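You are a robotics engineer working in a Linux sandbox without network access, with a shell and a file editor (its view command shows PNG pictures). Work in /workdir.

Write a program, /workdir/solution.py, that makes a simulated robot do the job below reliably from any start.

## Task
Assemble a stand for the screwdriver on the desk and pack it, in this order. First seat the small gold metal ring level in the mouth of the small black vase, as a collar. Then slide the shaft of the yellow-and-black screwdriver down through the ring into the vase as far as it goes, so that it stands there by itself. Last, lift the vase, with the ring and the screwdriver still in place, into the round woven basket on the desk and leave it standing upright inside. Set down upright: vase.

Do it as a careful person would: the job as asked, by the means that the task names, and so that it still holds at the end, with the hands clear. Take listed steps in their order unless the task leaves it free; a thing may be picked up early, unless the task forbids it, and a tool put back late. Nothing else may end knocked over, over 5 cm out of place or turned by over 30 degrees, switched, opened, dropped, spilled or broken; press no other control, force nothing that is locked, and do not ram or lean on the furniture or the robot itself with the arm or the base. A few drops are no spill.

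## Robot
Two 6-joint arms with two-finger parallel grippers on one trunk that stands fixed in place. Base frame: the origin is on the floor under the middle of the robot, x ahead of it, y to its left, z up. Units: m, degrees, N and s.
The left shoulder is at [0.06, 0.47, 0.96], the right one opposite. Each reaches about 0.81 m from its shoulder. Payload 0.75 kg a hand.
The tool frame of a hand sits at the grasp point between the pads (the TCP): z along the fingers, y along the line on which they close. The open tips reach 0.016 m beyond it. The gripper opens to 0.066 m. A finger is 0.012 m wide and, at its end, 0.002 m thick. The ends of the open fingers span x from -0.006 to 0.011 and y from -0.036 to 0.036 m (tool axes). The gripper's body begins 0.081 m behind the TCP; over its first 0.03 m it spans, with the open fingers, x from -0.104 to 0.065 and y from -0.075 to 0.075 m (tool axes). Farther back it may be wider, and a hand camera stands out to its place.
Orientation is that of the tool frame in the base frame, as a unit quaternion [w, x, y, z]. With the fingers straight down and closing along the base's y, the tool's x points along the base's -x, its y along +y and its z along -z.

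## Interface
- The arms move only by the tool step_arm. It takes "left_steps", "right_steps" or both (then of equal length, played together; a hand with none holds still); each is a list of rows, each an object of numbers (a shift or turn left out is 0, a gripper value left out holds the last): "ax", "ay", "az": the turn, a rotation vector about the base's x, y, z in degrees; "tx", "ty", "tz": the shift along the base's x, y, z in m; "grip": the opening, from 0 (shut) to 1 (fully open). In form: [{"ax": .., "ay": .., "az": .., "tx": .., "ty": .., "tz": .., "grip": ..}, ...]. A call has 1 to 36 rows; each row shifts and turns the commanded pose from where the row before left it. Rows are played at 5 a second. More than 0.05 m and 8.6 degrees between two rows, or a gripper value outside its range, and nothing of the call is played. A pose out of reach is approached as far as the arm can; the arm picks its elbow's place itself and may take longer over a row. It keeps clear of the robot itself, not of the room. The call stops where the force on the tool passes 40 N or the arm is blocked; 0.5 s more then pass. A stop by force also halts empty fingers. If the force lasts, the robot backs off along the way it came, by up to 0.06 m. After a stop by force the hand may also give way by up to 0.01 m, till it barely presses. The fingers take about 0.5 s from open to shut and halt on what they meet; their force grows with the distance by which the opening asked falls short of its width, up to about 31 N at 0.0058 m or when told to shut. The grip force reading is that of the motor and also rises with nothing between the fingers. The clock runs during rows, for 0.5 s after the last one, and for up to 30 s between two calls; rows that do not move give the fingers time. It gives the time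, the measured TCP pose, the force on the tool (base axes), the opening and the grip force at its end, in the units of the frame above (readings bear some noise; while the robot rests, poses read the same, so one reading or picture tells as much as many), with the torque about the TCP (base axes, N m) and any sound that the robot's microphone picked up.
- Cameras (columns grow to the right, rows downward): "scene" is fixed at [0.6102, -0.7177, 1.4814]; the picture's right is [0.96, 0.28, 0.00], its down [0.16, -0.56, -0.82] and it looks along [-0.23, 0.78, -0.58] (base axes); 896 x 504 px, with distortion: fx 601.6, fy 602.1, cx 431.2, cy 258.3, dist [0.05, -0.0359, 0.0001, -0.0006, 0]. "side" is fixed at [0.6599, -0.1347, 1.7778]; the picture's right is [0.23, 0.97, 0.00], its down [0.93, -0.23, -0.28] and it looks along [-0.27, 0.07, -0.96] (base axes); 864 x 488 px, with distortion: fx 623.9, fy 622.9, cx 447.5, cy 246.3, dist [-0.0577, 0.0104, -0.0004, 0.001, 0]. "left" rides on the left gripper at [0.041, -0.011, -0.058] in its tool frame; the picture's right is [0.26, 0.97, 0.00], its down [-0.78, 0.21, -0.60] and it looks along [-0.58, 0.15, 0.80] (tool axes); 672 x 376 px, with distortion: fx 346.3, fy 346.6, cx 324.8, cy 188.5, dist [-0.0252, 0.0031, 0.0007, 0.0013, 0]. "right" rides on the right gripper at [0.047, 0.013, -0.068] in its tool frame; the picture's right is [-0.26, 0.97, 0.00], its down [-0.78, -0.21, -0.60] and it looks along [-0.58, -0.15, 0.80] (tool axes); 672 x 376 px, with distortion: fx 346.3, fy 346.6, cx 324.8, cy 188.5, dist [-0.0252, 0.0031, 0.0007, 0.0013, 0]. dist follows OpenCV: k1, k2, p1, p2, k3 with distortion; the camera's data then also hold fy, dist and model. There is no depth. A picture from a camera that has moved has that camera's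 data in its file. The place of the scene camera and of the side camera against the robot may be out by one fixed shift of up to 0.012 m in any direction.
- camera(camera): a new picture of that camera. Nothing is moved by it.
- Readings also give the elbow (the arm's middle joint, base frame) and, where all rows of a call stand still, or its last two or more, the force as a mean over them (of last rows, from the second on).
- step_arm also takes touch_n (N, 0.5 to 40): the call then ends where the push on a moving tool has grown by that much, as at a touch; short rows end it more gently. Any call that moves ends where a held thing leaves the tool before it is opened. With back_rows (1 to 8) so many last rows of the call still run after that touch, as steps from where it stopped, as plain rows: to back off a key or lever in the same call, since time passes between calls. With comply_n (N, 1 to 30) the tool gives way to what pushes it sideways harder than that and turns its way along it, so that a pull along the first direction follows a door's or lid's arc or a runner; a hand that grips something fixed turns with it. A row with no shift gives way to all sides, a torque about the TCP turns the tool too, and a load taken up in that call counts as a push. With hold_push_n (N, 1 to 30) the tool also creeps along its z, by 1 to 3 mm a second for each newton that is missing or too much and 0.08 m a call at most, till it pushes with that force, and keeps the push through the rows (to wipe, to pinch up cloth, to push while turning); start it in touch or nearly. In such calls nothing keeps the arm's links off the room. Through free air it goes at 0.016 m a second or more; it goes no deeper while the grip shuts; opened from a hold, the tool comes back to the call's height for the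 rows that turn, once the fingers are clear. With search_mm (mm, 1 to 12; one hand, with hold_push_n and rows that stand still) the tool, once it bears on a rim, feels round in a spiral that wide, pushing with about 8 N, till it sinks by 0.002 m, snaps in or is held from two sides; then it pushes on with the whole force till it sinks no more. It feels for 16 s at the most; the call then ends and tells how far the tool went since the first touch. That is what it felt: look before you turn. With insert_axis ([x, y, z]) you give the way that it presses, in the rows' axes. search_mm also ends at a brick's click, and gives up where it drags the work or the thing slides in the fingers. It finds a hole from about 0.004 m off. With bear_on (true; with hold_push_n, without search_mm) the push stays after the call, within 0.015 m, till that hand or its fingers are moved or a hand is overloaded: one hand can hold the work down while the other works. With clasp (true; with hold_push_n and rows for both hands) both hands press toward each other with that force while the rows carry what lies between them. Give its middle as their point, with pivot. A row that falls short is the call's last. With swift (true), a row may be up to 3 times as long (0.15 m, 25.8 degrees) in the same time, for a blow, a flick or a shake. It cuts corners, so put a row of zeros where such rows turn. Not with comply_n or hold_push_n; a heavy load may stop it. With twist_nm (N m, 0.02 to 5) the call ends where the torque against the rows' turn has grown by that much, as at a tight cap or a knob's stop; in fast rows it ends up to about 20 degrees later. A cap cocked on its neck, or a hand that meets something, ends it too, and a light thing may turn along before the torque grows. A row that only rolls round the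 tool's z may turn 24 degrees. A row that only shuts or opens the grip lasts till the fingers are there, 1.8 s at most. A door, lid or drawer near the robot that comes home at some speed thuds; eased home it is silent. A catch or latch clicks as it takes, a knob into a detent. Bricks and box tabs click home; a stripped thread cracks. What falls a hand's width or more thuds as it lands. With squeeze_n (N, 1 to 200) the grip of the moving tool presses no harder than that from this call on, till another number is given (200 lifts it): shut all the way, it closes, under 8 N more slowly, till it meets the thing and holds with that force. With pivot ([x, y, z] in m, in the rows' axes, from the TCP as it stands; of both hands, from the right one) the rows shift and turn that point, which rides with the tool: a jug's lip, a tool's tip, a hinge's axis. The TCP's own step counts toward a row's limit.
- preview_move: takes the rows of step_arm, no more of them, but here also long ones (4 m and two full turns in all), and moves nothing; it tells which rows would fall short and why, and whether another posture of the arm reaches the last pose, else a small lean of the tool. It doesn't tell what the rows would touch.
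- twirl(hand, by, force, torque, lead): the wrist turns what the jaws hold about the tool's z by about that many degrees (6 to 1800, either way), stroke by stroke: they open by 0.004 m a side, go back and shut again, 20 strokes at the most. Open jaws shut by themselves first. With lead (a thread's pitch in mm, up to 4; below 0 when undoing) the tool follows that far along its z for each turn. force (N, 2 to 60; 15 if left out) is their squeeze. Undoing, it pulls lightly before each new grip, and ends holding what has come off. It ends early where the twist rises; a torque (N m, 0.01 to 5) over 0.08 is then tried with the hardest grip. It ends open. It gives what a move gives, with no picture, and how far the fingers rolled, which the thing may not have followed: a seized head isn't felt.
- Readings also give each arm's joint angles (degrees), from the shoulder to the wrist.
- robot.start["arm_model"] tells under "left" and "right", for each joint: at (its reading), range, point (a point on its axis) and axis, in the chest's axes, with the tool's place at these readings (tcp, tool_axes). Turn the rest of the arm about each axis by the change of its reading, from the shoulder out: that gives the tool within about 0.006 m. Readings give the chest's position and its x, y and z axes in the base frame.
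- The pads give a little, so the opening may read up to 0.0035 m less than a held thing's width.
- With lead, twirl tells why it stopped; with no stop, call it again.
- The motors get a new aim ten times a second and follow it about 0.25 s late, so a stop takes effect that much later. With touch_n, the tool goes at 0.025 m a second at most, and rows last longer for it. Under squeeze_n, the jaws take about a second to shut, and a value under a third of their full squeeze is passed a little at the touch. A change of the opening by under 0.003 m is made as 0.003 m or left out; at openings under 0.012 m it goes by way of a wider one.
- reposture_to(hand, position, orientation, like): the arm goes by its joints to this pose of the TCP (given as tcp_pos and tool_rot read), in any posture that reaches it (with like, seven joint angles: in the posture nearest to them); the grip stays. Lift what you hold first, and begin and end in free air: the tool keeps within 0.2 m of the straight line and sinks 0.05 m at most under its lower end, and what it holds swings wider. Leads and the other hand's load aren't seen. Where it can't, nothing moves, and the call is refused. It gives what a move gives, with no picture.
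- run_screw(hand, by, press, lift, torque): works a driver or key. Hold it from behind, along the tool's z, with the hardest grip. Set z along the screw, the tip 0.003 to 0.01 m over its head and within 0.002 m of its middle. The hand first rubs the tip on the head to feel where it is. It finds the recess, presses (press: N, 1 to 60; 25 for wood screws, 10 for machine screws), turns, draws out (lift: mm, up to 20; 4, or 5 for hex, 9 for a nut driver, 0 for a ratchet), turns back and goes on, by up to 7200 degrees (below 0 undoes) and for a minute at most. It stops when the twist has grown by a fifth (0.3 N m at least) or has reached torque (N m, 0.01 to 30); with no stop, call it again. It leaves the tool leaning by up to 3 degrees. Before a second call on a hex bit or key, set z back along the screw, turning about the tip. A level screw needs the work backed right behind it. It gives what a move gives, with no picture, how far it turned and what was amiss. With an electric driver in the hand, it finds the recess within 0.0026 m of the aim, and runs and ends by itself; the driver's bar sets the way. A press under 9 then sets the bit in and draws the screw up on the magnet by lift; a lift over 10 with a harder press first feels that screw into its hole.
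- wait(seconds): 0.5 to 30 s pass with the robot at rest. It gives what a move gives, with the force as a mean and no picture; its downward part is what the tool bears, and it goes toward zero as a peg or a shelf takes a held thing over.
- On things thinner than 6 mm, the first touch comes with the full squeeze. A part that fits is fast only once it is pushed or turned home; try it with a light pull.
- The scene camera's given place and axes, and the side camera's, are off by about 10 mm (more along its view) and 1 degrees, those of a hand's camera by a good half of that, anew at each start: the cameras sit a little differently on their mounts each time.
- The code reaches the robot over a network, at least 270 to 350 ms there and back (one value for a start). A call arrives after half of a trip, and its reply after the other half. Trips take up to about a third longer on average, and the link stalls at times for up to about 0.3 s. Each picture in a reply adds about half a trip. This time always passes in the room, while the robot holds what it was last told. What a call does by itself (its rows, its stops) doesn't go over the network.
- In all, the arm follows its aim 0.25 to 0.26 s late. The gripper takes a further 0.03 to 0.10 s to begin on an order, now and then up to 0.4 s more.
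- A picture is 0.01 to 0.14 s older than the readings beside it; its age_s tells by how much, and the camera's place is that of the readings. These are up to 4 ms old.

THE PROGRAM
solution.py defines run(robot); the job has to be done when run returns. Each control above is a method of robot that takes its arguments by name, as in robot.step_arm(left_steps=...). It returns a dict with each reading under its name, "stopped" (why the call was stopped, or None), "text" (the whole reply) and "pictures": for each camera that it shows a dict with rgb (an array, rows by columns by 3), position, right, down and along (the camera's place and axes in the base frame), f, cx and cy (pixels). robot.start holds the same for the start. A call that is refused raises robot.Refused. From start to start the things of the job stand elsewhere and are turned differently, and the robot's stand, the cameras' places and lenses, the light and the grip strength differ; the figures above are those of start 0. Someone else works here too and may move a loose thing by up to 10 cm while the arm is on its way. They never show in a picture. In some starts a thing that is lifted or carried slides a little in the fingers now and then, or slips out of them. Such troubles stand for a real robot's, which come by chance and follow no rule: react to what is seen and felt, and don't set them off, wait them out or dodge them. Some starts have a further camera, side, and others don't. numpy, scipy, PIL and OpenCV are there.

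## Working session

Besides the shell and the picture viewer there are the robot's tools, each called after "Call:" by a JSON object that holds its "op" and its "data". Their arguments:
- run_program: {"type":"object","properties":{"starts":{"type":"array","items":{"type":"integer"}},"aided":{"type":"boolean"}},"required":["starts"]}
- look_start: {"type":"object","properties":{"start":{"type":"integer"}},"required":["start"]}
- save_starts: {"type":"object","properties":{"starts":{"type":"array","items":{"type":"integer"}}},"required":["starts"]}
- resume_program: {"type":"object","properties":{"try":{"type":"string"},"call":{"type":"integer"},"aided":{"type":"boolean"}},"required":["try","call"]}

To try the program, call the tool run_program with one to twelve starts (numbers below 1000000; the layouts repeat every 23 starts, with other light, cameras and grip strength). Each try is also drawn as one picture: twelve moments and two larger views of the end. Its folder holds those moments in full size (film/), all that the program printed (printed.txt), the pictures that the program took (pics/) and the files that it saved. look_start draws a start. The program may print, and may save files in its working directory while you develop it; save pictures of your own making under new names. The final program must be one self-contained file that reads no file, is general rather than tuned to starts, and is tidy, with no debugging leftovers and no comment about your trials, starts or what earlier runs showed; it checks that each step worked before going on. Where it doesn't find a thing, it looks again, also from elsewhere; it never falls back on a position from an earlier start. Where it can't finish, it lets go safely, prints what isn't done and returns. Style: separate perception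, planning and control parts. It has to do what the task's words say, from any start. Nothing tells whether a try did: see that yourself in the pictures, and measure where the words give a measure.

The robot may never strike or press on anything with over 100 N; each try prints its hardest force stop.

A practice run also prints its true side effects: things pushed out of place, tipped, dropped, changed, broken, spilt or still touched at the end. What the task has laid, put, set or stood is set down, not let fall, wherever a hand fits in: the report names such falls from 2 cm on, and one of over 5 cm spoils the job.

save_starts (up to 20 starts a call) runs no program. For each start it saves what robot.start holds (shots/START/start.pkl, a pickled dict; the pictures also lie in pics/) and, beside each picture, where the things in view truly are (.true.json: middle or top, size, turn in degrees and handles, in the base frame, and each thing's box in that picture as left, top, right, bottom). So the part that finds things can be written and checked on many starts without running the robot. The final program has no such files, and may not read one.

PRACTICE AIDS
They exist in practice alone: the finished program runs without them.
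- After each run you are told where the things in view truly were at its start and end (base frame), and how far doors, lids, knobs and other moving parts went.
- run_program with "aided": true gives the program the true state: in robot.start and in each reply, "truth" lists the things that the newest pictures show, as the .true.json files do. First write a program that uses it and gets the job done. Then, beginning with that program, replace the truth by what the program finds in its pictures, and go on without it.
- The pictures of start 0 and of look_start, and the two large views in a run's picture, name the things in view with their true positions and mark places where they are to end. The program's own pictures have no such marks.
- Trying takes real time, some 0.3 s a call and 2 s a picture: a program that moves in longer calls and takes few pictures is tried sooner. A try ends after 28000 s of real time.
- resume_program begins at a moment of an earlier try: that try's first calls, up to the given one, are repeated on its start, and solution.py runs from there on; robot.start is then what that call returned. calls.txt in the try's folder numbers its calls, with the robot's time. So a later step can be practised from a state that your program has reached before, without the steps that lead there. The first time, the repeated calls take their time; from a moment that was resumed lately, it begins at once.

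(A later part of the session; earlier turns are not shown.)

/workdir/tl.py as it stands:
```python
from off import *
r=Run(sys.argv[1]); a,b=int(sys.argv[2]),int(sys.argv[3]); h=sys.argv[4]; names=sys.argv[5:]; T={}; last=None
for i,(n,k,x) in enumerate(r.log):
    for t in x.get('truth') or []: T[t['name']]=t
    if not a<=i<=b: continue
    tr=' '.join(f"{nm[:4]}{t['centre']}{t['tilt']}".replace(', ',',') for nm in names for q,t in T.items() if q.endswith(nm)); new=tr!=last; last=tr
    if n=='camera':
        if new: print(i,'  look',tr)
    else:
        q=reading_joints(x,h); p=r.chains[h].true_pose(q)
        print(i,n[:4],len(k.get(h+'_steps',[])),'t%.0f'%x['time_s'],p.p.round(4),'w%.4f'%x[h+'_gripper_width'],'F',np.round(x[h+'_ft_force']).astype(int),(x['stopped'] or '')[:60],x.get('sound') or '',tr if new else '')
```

Call:
{"op": "run_program", "data": {"starts": [111,112,113,114,115,116,117,118], "aided": true}}

```text
start 111: the program ran to its end; ended at 328 s after 218 calls; force stops 0; side effects: none; picture: runs/048_start111/film.png
truly, at the start (base frame, m): throwing ring middle [0.35, 0.06, 0.805], turned 0.0 degrees; clay vase middle [0.32, 0.18, 0.855], turned 0.0 degrees; cross screwdriver middle [0.48, -0.02, 0.815], turned 0.0 degrees; coiled basket middle [0.339, -0.142, 0.835], turned 1.0 degrees; clay hen middle [0.33, 0.34, 0.848], turned -90.0 degrees; display turntable switch middle [0.436, 0.16, 0.846], turned to -0.0 degrees (shut 0.0, open 36.0); display turntable plate middle [0.56, 0.23, 0.841], turned to 0.0 degrees (shut 0.0, open 360.0); voice fader middle [0.352, -0.27, 0.85], slid to 0.0 (shut 0.0, open 0.064); display turntable middle [0.54, 0.23, 0.817], turned -90.0 degrees; voice bass knob middle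 [0.46, -0.27, 0.85], turned to 130.0 degrees (shut 0.0, open 260.0); keys fader middle [0.352, -0.326, 0.85], slid to 0.0 (shut 0.0, open 0.064); voice treble knob middle [0.512, -0.27, 0.85], turned to 130.0 degrees (shut 0.0, open 260.0); keys bass knob middle [0.46, -0.326, 0.85], turned to 130.0 degrees (shut 0.0, open 260.0); tape fader middle [0.352, -0.382, 0.85], slid to 0.0 (shut 0.0, open 0.064); voice gain knob middle [0.564, -0.27, 0.85], turned to 0.0 degrees (shut 0.0, open 260.0); keys treble knob middle [0.512, -0.326, 0.85], turned to 130.0 degrees (shut 0.0, open 260.0)
truly, at the end (base frame, m): throwing ring middle [0.339, -0.14, 0.916], turned -3.0 degrees; clay vase middle [0.339, -0.14, 0.86], turned -18.0 degrees; cross screwdriver middle [0.337, -0.141, 0.917], turned 59.0 degrees; coiled basket middle [0.339, -0.142, 0.835], turned 1.0 degrees; voice fader middle [0.352, -0.27, 0.85], slid to 0.0 (shut 0.0, open 0.064); keys fader middle [0.352, -0.326, 0.85], slid to 0.0 (shut 0.0, open 0.064); tape fader middle [0.352, -0.382, 0.85], slid to 0.0 (shut 0.0, open 0.064); clay hen middle [0.33, 0.34, 0.848], turned -90.0 degrees; main fader middle [0.352, -0.438, 0.85], slid to 0.0 (shut 0.0, open 0.064); voice bass knob middle [0.46, -0.27, 0.85], turned to 130.0 degrees (shut 0.0, open 260.0); keys bass knob middle [0.46, -0.326, 0.85], turned to 130.0 degrees (shut 0.0, open 260.0); display turntable switch middle [0.436, 0.16, 0.846], turned to -0.0 degrees (shut 0.0, open 36.0); tape bass knob middle [0.46, -0.382, 0.85], turned to 130.0 degrees (shut 0.0, open 260.0); record button middle [0.36, -0.495, 0.844], slid to -0.0 (shut 0.0, open 0.003); voice treble knob middle [0.512, -0.27, 0.85], turned to 130.0 degrees (shut 0.0, open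 260.0); sound mixer middle [0.46, -0.38, 0.946], turned -90.0 degrees
truly, parts that move: display turntable switch turns from 0 (shut) to 36 (open) degrees: -0 at the start, -0 to -0 on the way, -0 at the end; display turntable plate turns from 0 (shut) to 360 (open) degrees: 0 at the start, 0 to 0 on the way, 0 at the end; voice fader slides from 0 (shut) to 64 (open) mm: 0 at the start, 0 to 0 on the way, 0 at the end; voice bass knob turns from 0 (shut) to 260 (open) degrees: 130 at the start, 130 to 130 on the way, 130 at the end; keys fader slides from 0 (shut) to 64 (open) mm: 0 at the start, 0 to 0 on the way, 0 at the end; voice treble knob turns from 0 (shut) to 260 (open) degrees: 130 at the start, 130 to 130 on the way, 130 at the end; keys bass knob turns from 0 (shut) to 260 (open) degrees: 130 at the start, 130 to 130 on the way, 130 at the end; tape fader slides from 0 (shut) to 64 (open) mm: 0 at the start, 0 to 0 on the way, 0 at the end
218 Done: the vase stands in the basket, with the ring and the screwdriver in place.
2:get_ 42:take-r 64:seat-l 91:leve 107:take-s 129:stan-r 163:take-v 190:pack-r 213:chec

start 112: the program ran to its end; ended at 315 s after 217 calls; force stops 0; side effects: none; picture: runs/048_start112/film.png
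truly, at the start (base frame, m): throwing ring middle [0.4, -0.04, 0.805], turned 0.0 degrees; clay vase middle [0.37, 0.08, 0.855], turned 0.0 degrees; cross screwdriver middle [0.53, -0.12, 0.815], turned 0.0 degrees; coiled basket middle [0.501, -0.243, 0.835], turned 90.0 degrees; clay hen middle [0.38, 0.24, 0.848], turned -90.0 degrees; display turntable switch middle [0.486, 0.06, 0.846], turned to -0.0 degrees (shut 0.0, open 36.0); voice fader middle [0.402, -0.37, 0.85], slid to 0.0 (shut 0.0, open 0.064); display turntable middle [0.59, 0.13, 0.817], turned -90.0 degrees; display turntable plate middle [0.61, 0.13, 0.841], turned to 0.0 degrees (shut 0.0, open 360.0); keys fader middle [0.402, -0.426, 0.85], slid to 0.0 (shut 0.0, open 0.064)
truly, at the end (base frame, m): throwing ring middle [0.499, -0.246, 0.913], turned -32.0 degrees; clay vase middle [0.499, -0.246, 0.86], turned -33.0 degrees; cross screwdriver middle [0.499, -0.25, 0.914], turned -26.0 degrees; coiled basket middle [0.501, -0.243, 0.835], turned 90.0 degrees; clay hen middle [0.38, 0.24, 0.848], turned -90.0 degrees; voice fader middle [0.402, -0.37, 0.85], slid to 0.0 (shut 0.0, open 0.064); keys fader middle [0.402, -0.426, 0.85], slid to 0.0 (shut 0.0, open 0.064); tape fader middle [0.402, -0.482, 0.85], slid to 0.0 (shut 0.0, open 0.064); voice bass knob middle [0.51, -0.37, 0.85], turned to 130.0 degrees (shut 0.0, open 260.0); right wardrobe door middle [0.334, 0.67, 1.14], turned to 0.0 degrees (shut 0.0, open 108.0); main fader middle [0.402, -0.538, 0.85], slid to 0.0 (shut 0.0, open 0.064)
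truly, parts that move: display turntable switch turns from 0 (shut) to 36 (open) degrees: -0 at the start, -0 to -0 on the way, -0 at the end; voice fader slides from 0 (shut) to 64 (open) mm: 0 at the start, 0 to 0 on the way, 0 at the end; display turntable plate turns from 0 (shut) to 360 (open) degrees: 0 at the start, 0 to 0 on the way, 0 at the end; keys fader slides from 0 (shut) to 64 (open) mm: 0 at the start, 0 to 0 on the way, 0 at the end; right wardrobe door turns from 0 (shut) to 108 (open) degrees: 0 at the start, 0 to 0 on the way, 0 at the end; tape fader slides from 0 (shut) to 64 (open) mm: 0 at the start, 0 to 0 on the way, 0 at the end; voice bass knob turns from 0 (shut) to 260 (open) degrees: 130 at the start, 130 to 130 on the way, 130 at the end; main fader slides from 0 (shut) to 64 (open) mm: 0 at the start, 0 to 0 on the way, 0 at the end
217 Done: the vase stands in the basket, with the ring and the screwdriver in place.
2:get_ 42:take-r 66:seat-l 92:leve 112:take-s 134:stan-r 163:take-v 187:pack-r 212:chec

start 113: the program ran to its end; ended at 323 s after 222 calls; force stops 0; side effects: none; picture: runs/048_start113/film.png
truly, at the start (base frame, m): throwing ring middle [0.4, -0.04, 0.805], turned 0.0 degrees; clay vase middle [0.37, 0.08, 0.855], turned 0.0 degrees; cross screwdriver middle [0.53, -0.12, 0.815], turned 0.0 degrees; coiled basket middle [0.522, -0.243, 0.835], turned -92.0 degrees; clay hen middle [0.38, 0.24, 0.848], turned -90.0 degrees; voice fader middle [0.402, -0.37, 0.85], slid to 0.0 (shut 0.0, open 0.064); display turntable switch middle [0.486, 0.06, 0.846], turned to -0.0 degrees (shut 0.0, open 36.0); keys fader middle [0.402, -0.426, 0.85], slid to 0.0 (shut 0.0, open 0.064); voice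 bass knob middle [0.51, -0.37, 0.85], turned to 130.0 degrees (shut 0.0, open 260.0); voice treble knob middle [0.562, -0.37, 0.85], turned to 130.0 degrees (shut 0.0, open 260.0); keys bass knob middle [0.51, -0.426, 0.85], turned to 130.0 degrees (shut 0.0, open 260.0); tape fader middle [0.402, -0.482, 0.85], slid to 0.0 (shut 0.0, open 0.064); display turntable middle [0.59, 0.13, 0.817], turned -90.0 degrees; display turntable plate middle [0.61, 0.13, 0.841], turned to 0.0 degrees (shut 0.0, open 360.0); keys treble knob middle [0.562, -0.426, 0.85], turned to 130.0 degrees (shut 0.0, open 260.0); voice gain knob middle [0.614, -0.37, 0.85], turned to 0.0 degrees (shut 0.0, open 260.0)
truly, at the end (base frame, m): throwing ring middle [0.523, -0.243, 0.913], turned -33.0 degrees; clay vase middle [0.523, -0.243, 0.86], turned -33.0 degrees; cross screwdriver middle [0.52, -0.239, 0.914], turned 93.0 degrees; coiled basket middle [0.522, -0.243, 0.835], turned -92.0 degrees; voice fader middle [0.402, -0.37, 0.85], slid to 0.0 (shut 0.0, open 0.064); clay hen middle [0.38, 0.24, 0.848], turned -90.0 degrees; keys fader middle [0.402, -0.426, 0.85], slid to 0.0 (shut 0.0, open 0.064); tape fader middle [0.402, -0.482, 0.85], slid to 0.0 (shut 0.0, open 0.064); voice bass knob middle [0.51, -0.37, 0.85], turned to 130.0 degrees (shut 0.0, open 260.0); main fader middle [0.402, -0.538, 0.85], slid to 0.0 (shut 0.0, open 0.064); keys bass knob middle [0.51, -0.426, 0.85], turned to 130.0 degrees (shut 0.0, open 260.0); right wardrobe door middle [0.334, 0.67, 1.14], turned to 0.0 degrees (shut 0.0, open 108.0)
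truly, parts that move: voice fader slides from 0 (shut) to 64 (open) mm: 0 at the start, 0 to 0 on the way, 0 at the end; display turntable switch turns from 0 (shut) to 36 (open) degrees: -0 at the start, -0 to -0 on the way, -0 at the end; keys fader slides from 0 (shut) to 64 (open) mm: 0 at the start, 0 to 0 on the way, 0 at the end; voice bass knob turns from 0 (shut) to 260 (open) degrees: 130 at the start, 130 to 130 on the way, 130 at the end; voice treble knob turns from 0 (shut) to 260 (open) degrees: 130 at the start, 130 to 130 on the way, 130 at the end; keys bass knob turns from 0 (shut) to 260 (open) degrees: 130 at the start, 130 to 130 on the way, 130 at the end; tape fader slides from 0 (shut) to 64 (open) mm: 0 at the start, 0 to 0 on the way, 0 at the end; display turntable plate turns from 0 (shut) to 360 (open) degrees: 0 at the start, 0 to 0 on the way, 0 at the end
222 Done: the vase stands in the basket, with the ring and the screwdriver in place.
2:get_ 42:take-r 70:seat-l 93:leve 107:take-s 129:stan-r 168:take-v 192:pack-r 217:chec

start 114: the program ran to its end; ended at 320 s after 225 calls; force stops 0; side effects: none; picture: runs/048_start114/film.png
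truly, at the start (base frame, m): throwing ring middle [0.35, 0.06, 0.805], turned 0.0 degrees; clay vase middle [0.32, 0.18, 0.855], turned 0.0 degrees; cross screwdriver middle [0.48, -0.02, 0.815], turned 0.0 degrees; coiled basket middle [0.378, -0.137, 0.835], turned -170.0 degrees; display turntable switch middle [0.436, 0.16, 0.846], turned to -0.0 degrees (shut 0.0, open 36.0); clay hen middle [0.33, 0.34, 0.848], turned -90.0 degrees; voice fader middle [0.352, -0.27, 0.85], slid to 0.0 (shut 0.0, open 0.064); keys fader middle [0.352, -0.326, 0.85], slid to 0.0 (shut 0.0, open 0.064); voice bass knob middle [0.46, -0.27, 0.85], turned to 130.0 degrees (shut 0.0, open 260.0); display turntable plate middle [0.56, 0.23, 0.841], turned to 0.0 degrees (shut 0.0, open 360.0); display turntable middle [0.54, 0.23, 0.817], turned -90.0 degrees; voice treble knob middle [0.512, -0.27, 0.85], turned to 130.0 degrees (shut 0.0, open 260.0); keys bass knob middle [0.46, -0.326, 0.85], turned to 130.0 degrees (shut 0.0, open 260.0); tape fader middle [0.352, -0.382, 0.85], slid to 0.0 (shut 0.0, open 0.064); keys treble knob middle [0.512, -0.326, 0.85], turned to 130.0 degrees (shut 0.0, open 260.0); voice gain knob middle [0.564, -0.27, 0.85], turned to 0.0 degrees (shut 0.0, open 260.0)
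truly, at the end (base frame, m): throwing ring middle [0.38, -0.137, 0.913], turned -13.0 degrees; clay vase middle [0.38, -0.137, 0.86], turned -13.0 degrees; cross screwdriver middle [0.379, -0.139, 0.914], turned -18.0 degrees; coiled basket middle [0.378, -0.137, 0.835], turned -170.0 degrees; voice fader middle [0.352, -0.27, 0.85], slid to 0.0 (shut 0.0, open 0.064); keys fader middle [0.352, -0.326, 0.85], slid to 0.0 (shut 0.0, open 0.064); tape fader middle [0.352, -0.382, 0.85], slid to 0.0 (shut 0.0, open 0.064); clay hen middle [0.33, 0.34, 0.848], turned -90.0 degrees; main fader middle [0.352, -0.438, 0.85], slid to 0.0 (shut 0.0, open 0.064); voice bass knob middle [0.46, -0.27, 0.85], turned to 130.0 degrees (shut 0.0, open 260.0); keys bass knob middle [0.46, -0.326, 0.85], turned to 130.0 degrees (shut 0.0, open 260.0); tape bass knob middle [0.46, -0.382, 0.85], turned to 130.0 degrees (shut 0.0, open 260.0); display turntable switch middle [0.436, 0.16, 0.846], turned to -0.0 degrees (shut 0.0, open 36.0); record button middle [0.36, -0.495, 0.844], slid to -0.0 (shut 0.0, open 0.003); sound mixer middle [0.46, -0.38, 0.946], turned -90.0 degrees; voice treble knob middle [0.512, -0.27, 0.85], turned to 130.0 degrees (shut 0.0, open 260.0)
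truly, parts that move: display turntable switch turns from 0 (shut) to 36 (open) degrees: -0 at the start, -0 to -0 on the way, -0 at the end; voice fader slides from 0 (shut) to 64 (open) mm: 0 at the start, 0 to 0 on the way, 0 at the end; keys fader slides from 0 (shut) to 64 (open) mm: 0 at the start, 0 to 0 on the way, 0 at the end; voice bass knob turns from 0 (shut) to 260 (open) degrees: 130 at the start, 130 to 130 on the way, 130 at the end; display turntable plate turns from 0 (shut) to 360 (open) degrees: 0 at the start, 0 to 0 on the way, 0 at the end; voice treble knob turns from 0 (shut) to 260 (open) degrees: 130 at the start, 130 to 130 on the way, 130 at the end; keys bass knob turns from 0 (shut) to 260 (open) degrees: 130 at the start, 130 to 130 on the way, 130 at the end; tape fader slides from 0 (shut) to 64 (open) mm: 0 at the start, 0 to 0 on the way, 0 at the end
225 Done: the vase stands in the basket, with the ring and the screwdriver in place.
2:get_ 42:take-r 64:seat-l 88:leve 103:take-s 125:stan-r 165:take-v 197:pack-r 220:chec

start 115: the program ran to its end; ended at 313 s after 215 calls; force stops 0; side effects: none; picture: runs/048_start115/film.png
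truly, at the start (base frame, m): throwing ring middle [0.45, -0.04, 0.805], turned 0.0 degrees; clay vase middle [0.42, 0.08, 0.855], turned 0.0 degrees; cross screwdriver middle [0.58, -0.12, 0.815], turned 0.0 degrees; coiled basket middle [0.506, -0.237, 0.835], turned -6.0 degrees; clay hen middle [0.43, 0.24, 0.848], turned -90.0 degrees; display turntable switch middle [0.536, 0.06, 0.846], turned to -0.0 degrees (shut 0.0, open 36.0); voice fader middle [0.452, -0.37, 0.85], slid to 0.0 (shut 0.0, open 0.064); keys fader middle [0.452, -0.426, 0.85], slid to 0.0 (shut 0.0, open 0.064)
truly, at the end (base frame, m): throwing ring middle [0.509, -0.237, 0.913], turned -28.0 degrees; clay vase middle [0.509, -0.238, 0.86], turned -27.0 degrees; cross screwdriver middle [0.51, -0.24, 0.914], turned 13.0 degrees; coiled basket middle [0.506, -0.237, 0.835], turned -6.0 degrees; voice fader middle [0.452, -0.37, 0.85], slid to 0.0 (shut 0.0, open 0.064); clay hen middle [0.43, 0.24, 0.848], turned -90.0 degrees; keys fader middle [0.452, -0.426, 0.85], slid to 0.0 (shut 0.0, open 0.064); tape fader middle [0.452, -0.482, 0.85], slid to 0.0 (shut 0.0, open 0.064)
truly, parts that move: display turntable switch turns from 0 (shut) to 36 (open) degrees: -0 at the start, -0 to -0 on the way, -0 at the end; voice fader slides from 0 (shut) to 64 (open) mm: 0 at the start, 0 to 0 on the way, 0 at the end; keys fader slides from 0 (shut) to 64 (open) mm: 0 at the start, 0 to 0 on the way, 0 at the end; tape fader slides from 0 (shut) to 64 (open) mm: 0 at the start, 0 to 0 on the way, 0 at the end; display turntable plate turns from 0 (shut) to 360 (open) degrees: 0 at the start, 0 to 0 on the way, 0 at the end; voice bass knob turns from 0 (shut) to 260 (open) degrees: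 130 at the start, 130 to 130 on the way, 130 at the end; voice treble knob turns from 0 (shut) to 260 (open) degrees: 130 at the start, 130 to 130 on the way, 130 at the end; voice gain knob turns from 0 (shut) to 260 (open) degrees: 0 at the start, 0 to 0 on the way, 0 at the end
215 Done: the vase stands in the basket, with the ring and the screwdriver in place.
2:get_ 42:take-r 70:seat-l 95:leve 109:take-s 134:stan-r 161:take-v 185:pack-r 210:chec

start 116: the program ran to its end; ended at 390 s after 262 calls; force stops 0; side effects: none; picture: runs/048_start116/film.png
truly, at the start (base frame, m): throwing ring middle [0.4, 0.06, 0.805], turned 0.0 degrees; clay vase middle [0.37, 0.18, 0.855], turned 0.0 degrees; cross screwdriver middle [0.53, -0.02, 0.815], turned 0.0 degrees; coiled basket middle [0.364, -0.137, 0.835], turned -92.0 degrees; voice fader middle [0.402, -0.27, 0.85], slid to 0.0 (shut 0.0, open 0.064); clay hen middle [0.38, 0.34, 0.848], turned -90.0 degrees; display turntable switch middle [0.486, 0.16, 0.846], turned to -0.0 degrees (shut 0.0, open 36.0); keys fader middle [0.402, -0.326, 0.85], slid to 0.0 (shut 0.0, open 0.064); voice bass knob middle [0.51, -0.27, 0.85], turned to 130.0 degrees (shut 0.0, open 260.0); tape fader middle [0.402, -0.382, 0.85], slid to 0.0 (shut 0.0, open 0.064); keys bass knob middle [0.51, -0.326, 0.85], turned to 130.0 degrees (shut 0.0, open 260.0); voice treble knob middle [0.562, -0.27, 0.85], turned to 130.0 degrees (shut 0.0, open 260.0); display turntable plate middle [0.61, 0.23, 0.841], turned to 0.0 degrees (shut 0.0, open 360.0); display turntable middle [0.59, 0.23, 0.817], turned -90.0 degrees
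truly, at the end (base frame, m): throwing ring middle [0.363, -0.14, 0.916], turned 8.0 degrees; clay vase middle [0.363, -0.14, 0.86], turned -15.0 degrees; cross screwdriver middle [0.365, -0.143, 0.917], turned -18.0 degrees; coiled basket middle [0.364, -0.137, 0.835], turned -92.0 degrees; voice fader middle [0.402, -0.27, 0.85], slid to 0.0 (shut 0.0, open 0.064); keys fader middle [0.402, -0.326, 0.85], slid to 0.0 (shut 0.0, open 0.064); tape fader middle [0.402, -0.382, 0.85], slid to 0.0 (shut 0.0, open 0.064); clay hen middle [0.38, 0.34, 0.848], turned -90.0 degrees; main fader middle [0.402, -0.438, 0.85], slid to 0.0 (shut 0.0, open 0.064); voice bass knob middle [0.51, -0.27, 0.85], turned to 130.0 degrees (shut 0.0, open 260.0); keys bass knob middle [0.51, -0.326, 0.85], turned to 130.0 degrees (shut 0.0, open 260.0); record button middle [0.41, -0.495, 0.844], slid to -0.0 (shut 0.0, open 0.003); tape bass knob middle [0.51, -0.382, 0.85], turned to 130.0 degrees (shut 0.0, open 260.0); display turntable switch middle [0.486, 0.16, 0.846], turned to -0.0 degrees (shut 0.0, open 36.0); sound mixer middle [0.51, -0.38, 0.946], turned -90.0 degrees; voice treble knob middle [0.562, -0.27, 0.85], turned to 130.0 degrees (shut 0.0, open 260.0)
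truly, parts that move: voice fader slides from 0 (shut) to 64 (open) mm: 0 at the start, 0 to 0 on the way, 0 at the end; display turntable switch turns from 0 (shut) to 36 (open) degrees: -0 at the start, -0 to -0 on the way, -0 at the end; keys fader slides from 0 (shut) to 64 (open) mm: 0 at the start, 0 to 0 on the way, 0 at the end; voice bass knob turns from 0 (shut) to 260 (open) degrees: 130 at the start, 130 to 130 on the way, 130 at the end; tape fader slides from 0 (shut) to 64 (open) mm: 0 at the start, 0 to 0 on the way, 0 at the end; keys bass knob turns from 0 (shut) to 260 (open) degrees: 130 at the start, 130 to 130 on the way, 130 at the end; voice treble knob turns from 0 (shut) to 260 (open) degrees: 130 at the start, 130 to 130 on the way, 130 at the end; display turntable plate turns from 0 (shut) to 360 (open) degrees: 0 at the start, 0 to 0 on the way, 0 at the end
153 Setback: something is in the way of the right hand.
168 Setback: something is in the way of the right hand.
262 Done: the vase stands in the basket, with the ring and the screwdriver in place.
2:get_ 42:take-r 65:seat-l 89:leve 103:take-s 125:stan-r 154:stan-r 169:stan-r 205:take-v 233:pack-r 257:chec

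start 117: the program ran to its end; ended at 357 s after 230 calls; force stops 0; side effects: none; picture: runs/048_start117/film.png
truly, at the start (base frame, m): throwing ring middle [0.4, 0.01, 0.805], turned 0.0 degrees; clay vase middle [0.37, 0.13, 0.855], turned 0.0 degrees; cross screwdriver middle [0.53, -0.07, 0.815], turned 0.0 degrees; coiled basket middle [0.408, -0.193, 0.835], turned 95.0 degrees; voice fader middle [0.402, -0.32, 0.85], slid to 0.0 (shut 0.0, open 0.064); display turntable switch middle [0.486, 0.11, 0.846], turned to -0.0 degrees (shut 0.0, open 36.0); clay hen middle [0.38, 0.29, 0.848], turned -90.0 degrees; keys fader middle [0.402, -0.376, 0.85], slid to 0.0 (shut 0.0, open 0.064); voice bass knob middle [0.51, -0.32, 0.85], turned to 130.0 degrees (shut 0.0, open 260.0); tape fader middle [0.402, -0.432, 0.85], slid to 0.0 (shut 0.0, open 0.064); voice treble knob middle [0.562, -0.32, 0.85], turned to 130.0 degrees (shut 0.0, open 260.0); keys bass knob middle [0.51, -0.376, 0.85], turned to 130.0 degrees (shut 0.0, open 260.0)
truly, at the end (base frame, m): throwing ring middle [0.407, -0.193, 0.913], turned -29.0 degrees; clay vase middle [0.407, -0.193, 0.86], turned -29.0 degrees; cross screwdriver middle [0.412, -0.192, 0.914], turned 17.0 degrees; coiled basket middle [0.408, -0.193, 0.835], turned 95.0 degrees; voice fader middle [0.402, -0.32, 0.85], slid to 0.0 (shut 0.0, open 0.064); keys fader middle [0.402, -0.376, 0.85], slid to 0.0 (shut 0.0, open 0.064); clay hen middle [0.38, 0.29, 0.848], turned -90.0 degrees; tape fader middle [0.402, -0.432, 0.85], slid to 0.0 (shut 0.0, open 0.064); main fader middle [0.402, -0.488, 0.85], slid to 0.0 (shut 0.0, open 0.064); voice bass knob middle [0.51, -0.32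, 0.85], turned to 130.0 degrees (shut 0.0, open 260.0); keys bass knob middle [0.51, -0.376, 0.85], turned to 130.0 degrees (shut 0.0, open 260.0); display turntable switch middle [0.486, 0.11, 0.846], turned to -0.0 degrees (shut 0.0, open 36.0); tape bass knob middle [0.51, -0.432, 0.85], turned to 130.0 degrees (shut 0.0, open 260.0); voice treble knob middle [0.562, -0.32, 0.85], turned to 130.0 degrees (shut 0.0, open 260.0); record button middle [0.41, -0.545, 0.844], slid to -0.0 (shut 0.0, open 0.003)
truly, parts that move: voice fader slides from 0 (shut) to 64 (open) mm: 0 at the start, 0 to 0 on the way, 0 at the end; display turntable switch turns from 0 (shut) to 36 (open) degrees: -0 at the start, -0 to -0 on the way, -0 at the end; keys fader slides from 0 (shut) to 64 (open) mm: 0 at the start, 0 to 0 on the way, 0 at the end; voice bass knob turns from 0 (shut) to 260 (open) degrees: 130 at the start, 130 to 130 on the way, 130 at the end; tape fader slides from 0 (shut) to 64 (open) mm: 0 at the start, 0 to 0 on the way, 0 at the end; voice treble knob turns from 0 (shut) to 260 (open) degrees: 130 at the start, 130 to 130 on the way, 130 at the end; keys bass knob turns from 0 (shut) to 260 (open) degrees: 130 at the start, 130 to 130 on the way, 130 at the end; main fader slides from 0 (shut) to 64 (open) mm: 0 at the start, 0 to 0 on the way, 0 at the end
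120 Setback: the screwdriver is no longer where it was.
230 Done: the vase stands in the basket, with the ring and the screwdriver in place.
2:get_ 42:take-r 65:seat-l 93:leve 110:take-s 121:find 126:take-s 148:stan-r 177:take-v 201:pack-r 225:chec

start 118: the program ran to its end; ended at 370 s after 264 calls; force stops 0; side effects: none; picture: runs/048_start118/film.png
truly, at the start (base frame, m): throwing ring middle [0.4, 0.01, 0.805], turned 0.0 degrees; clay vase middle [0.37, 0.13, 0.855], turned 0.0 degrees; cross screwdriver middle [0.53, -0.07, 0.815], turned 0.0 degrees; coiled basket middle [0.425, -0.191, 0.835], turned -90.0 degrees; display turntable switch middle [0.486, 0.11, 0.846], turned to -0.0 degrees (shut 0.0, open 36.0); voice fader middle [0.402, -0.32, 0.85], slid to 0.0 (shut 0.0, open 0.064); clay hen middle [0.38, 0.29, 0.848], turned -90.0 degrees; keys fader middle [0.402, -0.376, 0.85], slid to 0.0 (shut 0.0, open 0.064); voice bass knob middle [0.51, -0.32, 0.85], turned to 130.0 degrees (shut 0.0, open 260.0); tape fader middle [0.402, -0.432, 0.85], slid to 0.0 (shut 0.0, open 0.064); keys bass knob middle [0.51, -0.376, 0.85], turned to 130.0 degrees (shut 0.0, open 260.0); voice treble knob middle [0.562, -0.32, 0.85], turned to 130.0 degrees (shut 0.0, open 260.0); display turntable plate middle [0.61, 0.18, 0.841], turned to 0.0 degrees (shut 0.0, open 360.0); display turntable middle [0.59, 0.18, 0.817], turned -90.0 degrees
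truly, at the end (base frame, m): throwing ring middle [0.424, -0.191, 0.913], turned -33.0 degrees; clay vase middle [0.424, -0.191, 0.86], turned -33.0 degrees; cross screwdriver middle [0.425, -0.184, 0.915], turned 84.0 degrees; coiled basket middle [0.425, -0.191, 0.835], turned -90.0 degrees; voice fader middle [0.402, -0.32, 0.85], slid to 0.0 (shut 0.0, open 0.064); clay hen middle [0.38, 0.29, 0.848], turned -90.0 degrees; keys fader middle [0.402, -0.376, 0.85], slid to 0.0 (shut 0.0, open 0.064); tape fader middle [0.402, -0.432, 0.85], slid to 0.0 (shut 0.0, open 0.064); main fader middle [0.402, -0.488, 0.85], slid to 0.0 (shut 0.0, open 0.064); voice bass knob middle [0.51, -0.32, 0.85], turned to 130.0 degrees (shut 0.0, open 260.0); keys bass knob middle [0.51, -0.376, 0.85], turned to 130.0 degrees (shut 0.0, open 260.0); display turntable switch middle [0.486, 0.11, 0.846], turned to -0.0 degrees (shut 0.0, open 36.0); tape bass knob middle [0.51, -0.432, 0.85], turned to 130.0 degrees (shut 0.0, open 260.0); voice treble knob middle [0.562, -0.32, 0.85], turned to 130.0 degrees (shut 0.0, open 260.0); record button middle [0.41, -0.545, 0.844], slid to -0.0 (shut 0.0, open 0.003)
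truly, parts that move: display turntable switch turns from 0 (shut) to 36 (open) degrees: -0 at the start, -0 to -0 on the way, -0 at the end; voice fader slides from 0 (shut) to 64 (open) mm: 0 at the start, 0 to 0 on the way, 0 at the end; keys fader slides from 0 (shut) to 64 (open) mm: 0 at the start, 0 to 0 on the way, 0 at the end; voice bass knob turns from 0 (shut) to 260 (open) degrees: 130 at the start, 130 to 130 on the way, 130 at the end; tape fader slides from 0 (shut) to 64 (open) mm: 0 at the start, 0 to 0 on the way, 0 at the end; keys bass knob turns from 0 (shut) to 260 (open) degrees: 130 at the start, 130 to 130 on the way, 130 at the end; voice treble knob turns from 0 (shut) to 260 (open) degrees: 130 at the start, 130 to 130 on the way, 130 at the end; display turntable plate turns from 0 (shut) to 360 (open) degrees: 0 at the start, 0 to 0 on the way, 0 at the end
127 Setback: the load has slipped out of the right hand.
204 Setback: the load has slipped out of the right hand.
264 Done: the vase stands in the basket, with the ring and the screwdriver in place.
2:get_ 42:take-r 65:seat-l 93:leve 108:take-s 129:find 134:take-s 156:stan-r 184:take-v 206:find 211:take-v 235:pack-r 259:chec
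```

```bash
cd /workdir && python3 ev.py 048 2>&1 | tail -30; python3 tl.py 048_start116 125 205 right screwdriver vase 2>&1 | head -100
```

```text
048_start111 leve(r2) take-s(r2) take-v(r2) chec(r3) 218:"Done: the vase stands in the b" end tilts 0 3 94
048_start112 87:ring moved [ 0.    -0.001 -0.008] leve(r7) take-s(r3) 135:scre slid [-0.011 -0.002 -0.001] take-v(r3) 183:vase slid [ 0.002  0.007 -0.001] chec(r3) 217:"Done: the vase stands in the b" end tilts 0 3 90
048_start113 88:ring moved [ 0.     0.    -0.008] leve(r7) take-s(r3) take-v(r3) chec(r3) 222:"Done: the vase stands in the b" end tilts 0 3 87
048_start114 83:ring moved [ 0.    -0.001 -0.008] leve(r6) take-s(r1) 126:scre slid [ 0.005 -0.005  0.001] take-v(r1) 189:vase slid [ 0.006  0.003 -0.001] 190:vase slid [-0.001 -0.005  0.   ] 201:vase slid [-0.002 -0.005  0.001] chec(r1) 225:"Done: the vase stands in the b" end tilts 0 1 96
048_start115 90:ring moved [ 0.    -0.001 -0.007] leve(r7) take-s(r3) 135:scre slid [ 0.003 -0.007  0.007] take-v(r3) chec(r3) 215:"Done: the vase stands in the b" end tilts 0 3 96
048_start116 84:ring moved [ 0.001  0.001 -0.006] leve(r4) take-s(r1) 153:"something is in the way of the " 168:"something is in the way of the " take-v(r2) chec(r2) 262:"Done: the vase stands in the b" end tilts 0 2 90
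048_start117 88:ring moved [ 0.001 -0.001 -0.007] leve(r25) take-s(r1) 116:scre moved [-0.016  0.047 -0.005] 117:scre moved [ 0.001 -0.006 -0.002] 120:"the screwdriver is no longer wh" take-s(r1) take-v(r1) chec(r1) 230:"Done: the vase stands in the b" end tilts 0 1 84
048_start118 88:ring moved [ 0.     0.    -0.011] leve(r3) take-s(r2) 126:scre slid [0.01  0.051 0.087] 126:STOP in row 6 (right hand): the held thing left the tool; 127:"the load has slipped out of the" take-s(r2) 157:scre slid [0.008 0.002 0.004] take-v(r2) 202:vase slid [0.024 0.004 0.013] 203:vase slid [0.042 0.001 0.024] 203:STOP in row 4 (right hand): the held thing left the tool; 204:"the load has slipped out of the" take-v(r1) chec(r1) 264:"Done: the vase stands in the b" end tilts 0 1 76
125   look scre[0.488,-0.016,0.939]0 vase[0.37,0.18,0.855]0
126 step 36 t206 [0.4108 0.1241 1.0865] w0.0301 F [-4 -9 -2]   scre[0.394,0.148,1.058]73 vase[0.37,0.18,0.855]0
127 step 13 t209 [0.3695 0.1774 1.0869] w0.0301 F [0 1 4]   scre[0.371,0.178,1.046]87 vase[0.37,0.18,0.855]0
129   look scre[0.371,0.178,1.045]87 vase[0.37,0.18,0.855]0
132 step 2 t215 [0.3668 0.1788 1.0665] w0.0301 F [ 5 18  3]   scre[0.368,0.179,1.026]86 vase[0.37,0.18,0.855]0
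133 step 2 t216 [0.3683 0.1767 1.0656] w0.0301 F [ 4  3 -7]   scre[0.369,0.177,1.025]86 vase[0.37,0.18,0.855]0
134 step 2 t218 [0.3682 0.1758 1.0729] w0.0301 F [ 3  9 -5]   scre[0.369,0.177,1.032]87 vase[0.37,0.18,0.855]0
135 step 2 t219 [0.3658 0.1783 1.072 ] w0.0301 F [ 3 14  3]   scre[0.367,0.179,1.031]87 vase[0.37,0.18,0.855]0
136 step 2 t220 [0.3681 0.1763 1.067 ] w0.0301 F [2 7 2]   scre[0.37,0.177,1.027]87 vase[0.37,0.18,0.855]0
137   look scre[0.37,0.177,1.026]87 vase[0.37,0.18,0.855]0
139   look scre[0.37,0.177,1.026]86 vase[0.37,0.18,0.855]0
140   look scre[0.37,0.176,1.026]86 vase[0.37,0.18,0.855]0
141 step 3 t226 [0.3709 0.1771 1.0311] w0.0301 F [0 2 4]   scre[0.372,0.177,0.99]86 vase[0.37,0.18,0.855]0
142 step 2 t227 [0.3659 0.1785 1.0298] w0.0301 F [ 4 10 -3]   scre[0.367,0.178,0.989]86 vase[0.37,0.18,0.855]0
143 step 2 t229 [0.3665 0.1767 1.0369] w0.0301 F [ 2  4 -7]   scre[0.368,0.177,0.996]86 vase[0.37,0.18,0.855]0
144 step 2 t230 [0.3719 0.1749 1.0368] w0.0301 F [0 3 0]   scre[0.373,0.175,0.997]86 vase[0.37,0.18,0.855]0
145 step 2 t231 [0.3677 0.1773 1.0315] w0.0301 F [0 4 4]   scre[0.368,0.178,0.99]86 vase[0.37,0.18,0.855]0
146 step 2 t232 [0.3677 0.1774 1.0298] w0.0301 F [ -4 -13  -1]   scre[0.369,0.178,0.99]86 vase[0.37,0.18,0.855]0
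147 step 2 t233 [0.3678 0.1785 1.0351] w0.0301 F [ -2 -10  -7]   scre[0.369,0.179,0.995]86 vase[0.37,0.18,0.855]0
151   look scre[0.369,0.179,0.996]86 vase[0.37,0.18,0.855]0
152 step 6 t240 [0.3699 0.1782 0.9718] w0.0301 F [1 3 4]   scre[0.371,0.178,0.931]86 vase[0.37,0.18,0.855]0
153 step 2 t241 [0.3661 0.1762 0.9625] w0.0301 F [ 8 17 -6]   scre[0.367,0.176,0.921]86 vase[0.37,0.18,0.855]0
154 step 9 t244 [0.3675 0.1783 1.1002] w0.0301 F [-3 -8 -9]   scre[0.369,0.18,1.059]88 vase[0.37,0.18,0.855]0
155 step 36 t252 [0.3766 0.173  1.052 ] w0.0301 F [ -6 -10  -1]   scre[0.397,0.199,1.073]41 vase[0.37,0.18,0.855]0
156 step 31 t259 [0.3722 0.1756 1.0808] w0.0301 F [-4 -5  1]   scre[0.373,0.177,1.04]86 vase[0.37,0.18,0.855]0
158   look scre[0.374,0.177,1.04]86 vase[0.37,0.18,0.855]0
159   look scre[0.374,0.177,1.039]86 vase[0.37,0.18,0.855]0
161 step 2 t265 [0.3714 0.1743 1.0681] w0.0301 F [21 27  2]   scre[0.373,0.175,1.028]86 vase[0.37,0.18,0.855]0
166 step 3 t271 [0.3694 0.1796 1.0332] w0.0301 F [3 3 6]   scre[0.371,0.18,0.992]86 vase[0.37,0.18,0.855]0
167 step 2 t272 [0.372  0.1747 1.0261] w0.0301 F [14 22 -2]   scre[0.372,0.175,0.986]85 vase[0.37,0.18,0.855]0
168 step 2 t273 [0.371  0.1752 1.0427] w0.0301 F [ 3  5 -8]   scre[0.372,0.176,1.002]86 vase[0.37,0.18,0.855]0
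169 step 5 t275 [0.3716 0.1744 1.0924] w0.0301 F [-15 -20  -8]   scre[0.373,0.176,1.051]87 vase[0.37,0.18,0.855]0
170 step 2 t276 [0.3698 0.1781 1.0784] w0.0301 F [-19 -25  -7]   scre[0.371,0.179,1.037]86 vase[0.37,0.18,0.855]0
174   look scre[0.371,0.179,1.038]86 vase[0.37,0.18,0.855]0
175 step 2 t282 [0.3699 0.1743 1.0716] w0.0301 F [19 26  1]   scre[0.371,0.175,1.031]87 vase[0.37,0.18,0.855]0
176 step 2 t283 [0.3714 0.1749 1.0651] w0.0301 F [15 18  3]   scre[0.372,0.176,1.025]86 vase[0.37,0.18,0.855]0
177 step 2 t284 [0.3716 0.1754 1.0713] w0.0301 F [-6 -8 -7]   scre[0.372,0.177,1.03]87 vase[0.37,0.18,0.855]0
178 step 2 t285 [0.3694 0.1764 1.069 ] w0.0301 F [14 17  2]   scre[0.371,0.178,1.028]87 vase[0.37,0.18,0.855]0
181   look scre[0.371,0.178,1.027]87 vase[0.37,0.18,0.855]0
182   look scre[0.371,0.178,1.026]87 vase[0.37,0.18,0.855]0
183 step 3 t291 [0.3681 0.1748 1.0348] w0.0301 F [3 4 5]   scre[0.369,0.176,0.994]86 vase[0.37,0.18,0.855]0
184 step 2 t292 [0.371  0.1759 1.0317] w0.0301 F [ -6 -10   2]   scre[0.372,0.177,0.99]86 vase[0.37,0.18,0.855]0
185 step 2 t293 [0.3724 0.1765 1.0377] w0.0301 F [-13 -17  -4]   scre[0.373,0.178,0.997]87 vase[0.37,0.18,0.855]0
186 step 2 t295 [0.3723 0.1761 1.0359] w0.0301 F [2 4 3]   scre[0.373,0.177,0.996]86 vase[0.37,0.18,0.855]0
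187 step 2 t296 [0.3711 0.176  1.034 ] w0.0301 F [-1 -1  2]   scre[0.372,0.177,0.993]86 vase[0.37,0.18,0.855]0
190   look scre[0.372,0.177,0.992]86 vase[0.37,0.18,0.855]0
192 step 6 t302 [0.3703 0.1762 0.9678] w0.0298 F [2 1 4]   scre[0.371,0.177,0.927]86 vase[0.37,0.18,0.855]0
193 step 2 t304 [0.3703 0.1765 0.9684] w0.0298 F [ 5  5 -2]   scre[0.372,0.177,0.928]86 vase[0.37,0.18,0.855]0
194 step 2 t305 [0.3723 0.1759 0.9711] w0.0298 F [-4 -5 -6]   scre[0.373,0.177,0.931]86 vase[0.37,0.18,0.855]0
197   look scre[0.373,0.177,0.932]86 vase[0.37,0.18,0.855]0
199 step 8 t312 [0.3722 0.1774 0.9536] w0.0298 F [10 11  6]   scre[0.373,0.179,0.914]88 vase[0.37,0.18,0.856]0
200 step 2 t314 [0.3724 0.1776 0.9542] w0.0598 F [-4 -6 -2]   scre[0.372,0.178,0.912]92 vase[0.37,0.18,0.855]0
201 step 6 t316 [0.3699 0.1117 0.9778] w0.0598 F [13 18 -4]   
```

```bash
cd /workdir && ls; wc -l src/*.py
```

```text
__pycache__
a1.py
a2.py
a3.py
a4.py
a5.py
ba.py
build.py
camvar.py
crops.py
dev
devlib.py
e.py
e1.py
ed.py
ev.py
fing.py
fing2.py
fit1.py
kin.py
layouts.npy
lib.py
lint.py
mkstate.py
mont.py
off.py
pics
prof.py
runs
sfm.py
shots
solution.py
src
start0
survey.py
t1.py
t10.py
t11.py
t12.py
t13.py
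t14.py
t15.py
t16.py
t17.py
t18.py
t19.py
t2.py
t20.py
t21.py
t22.py
t23.py
t24.py
t25.py
t26.py
t27.py
t28.py
t29.py
t3.py
t30.py
t31.py
t32.py
t33.py
t34.py
t35.py
t4.py
t40.py
t41.py
t42.py
t43.py
t5.py
t6.py
t7.py
t8.py
t9.py
tab.py
tl.py
v
  292 src/10_geometry.py
  156 src/20_calibration.py
  281 src/30_perception.py
   52 src/35_clutter.py
  208 src/38_scene.py
  279 src/40_planning.py
  198 src/50_control.py
  358 src/60_job.py
 1824 total
```

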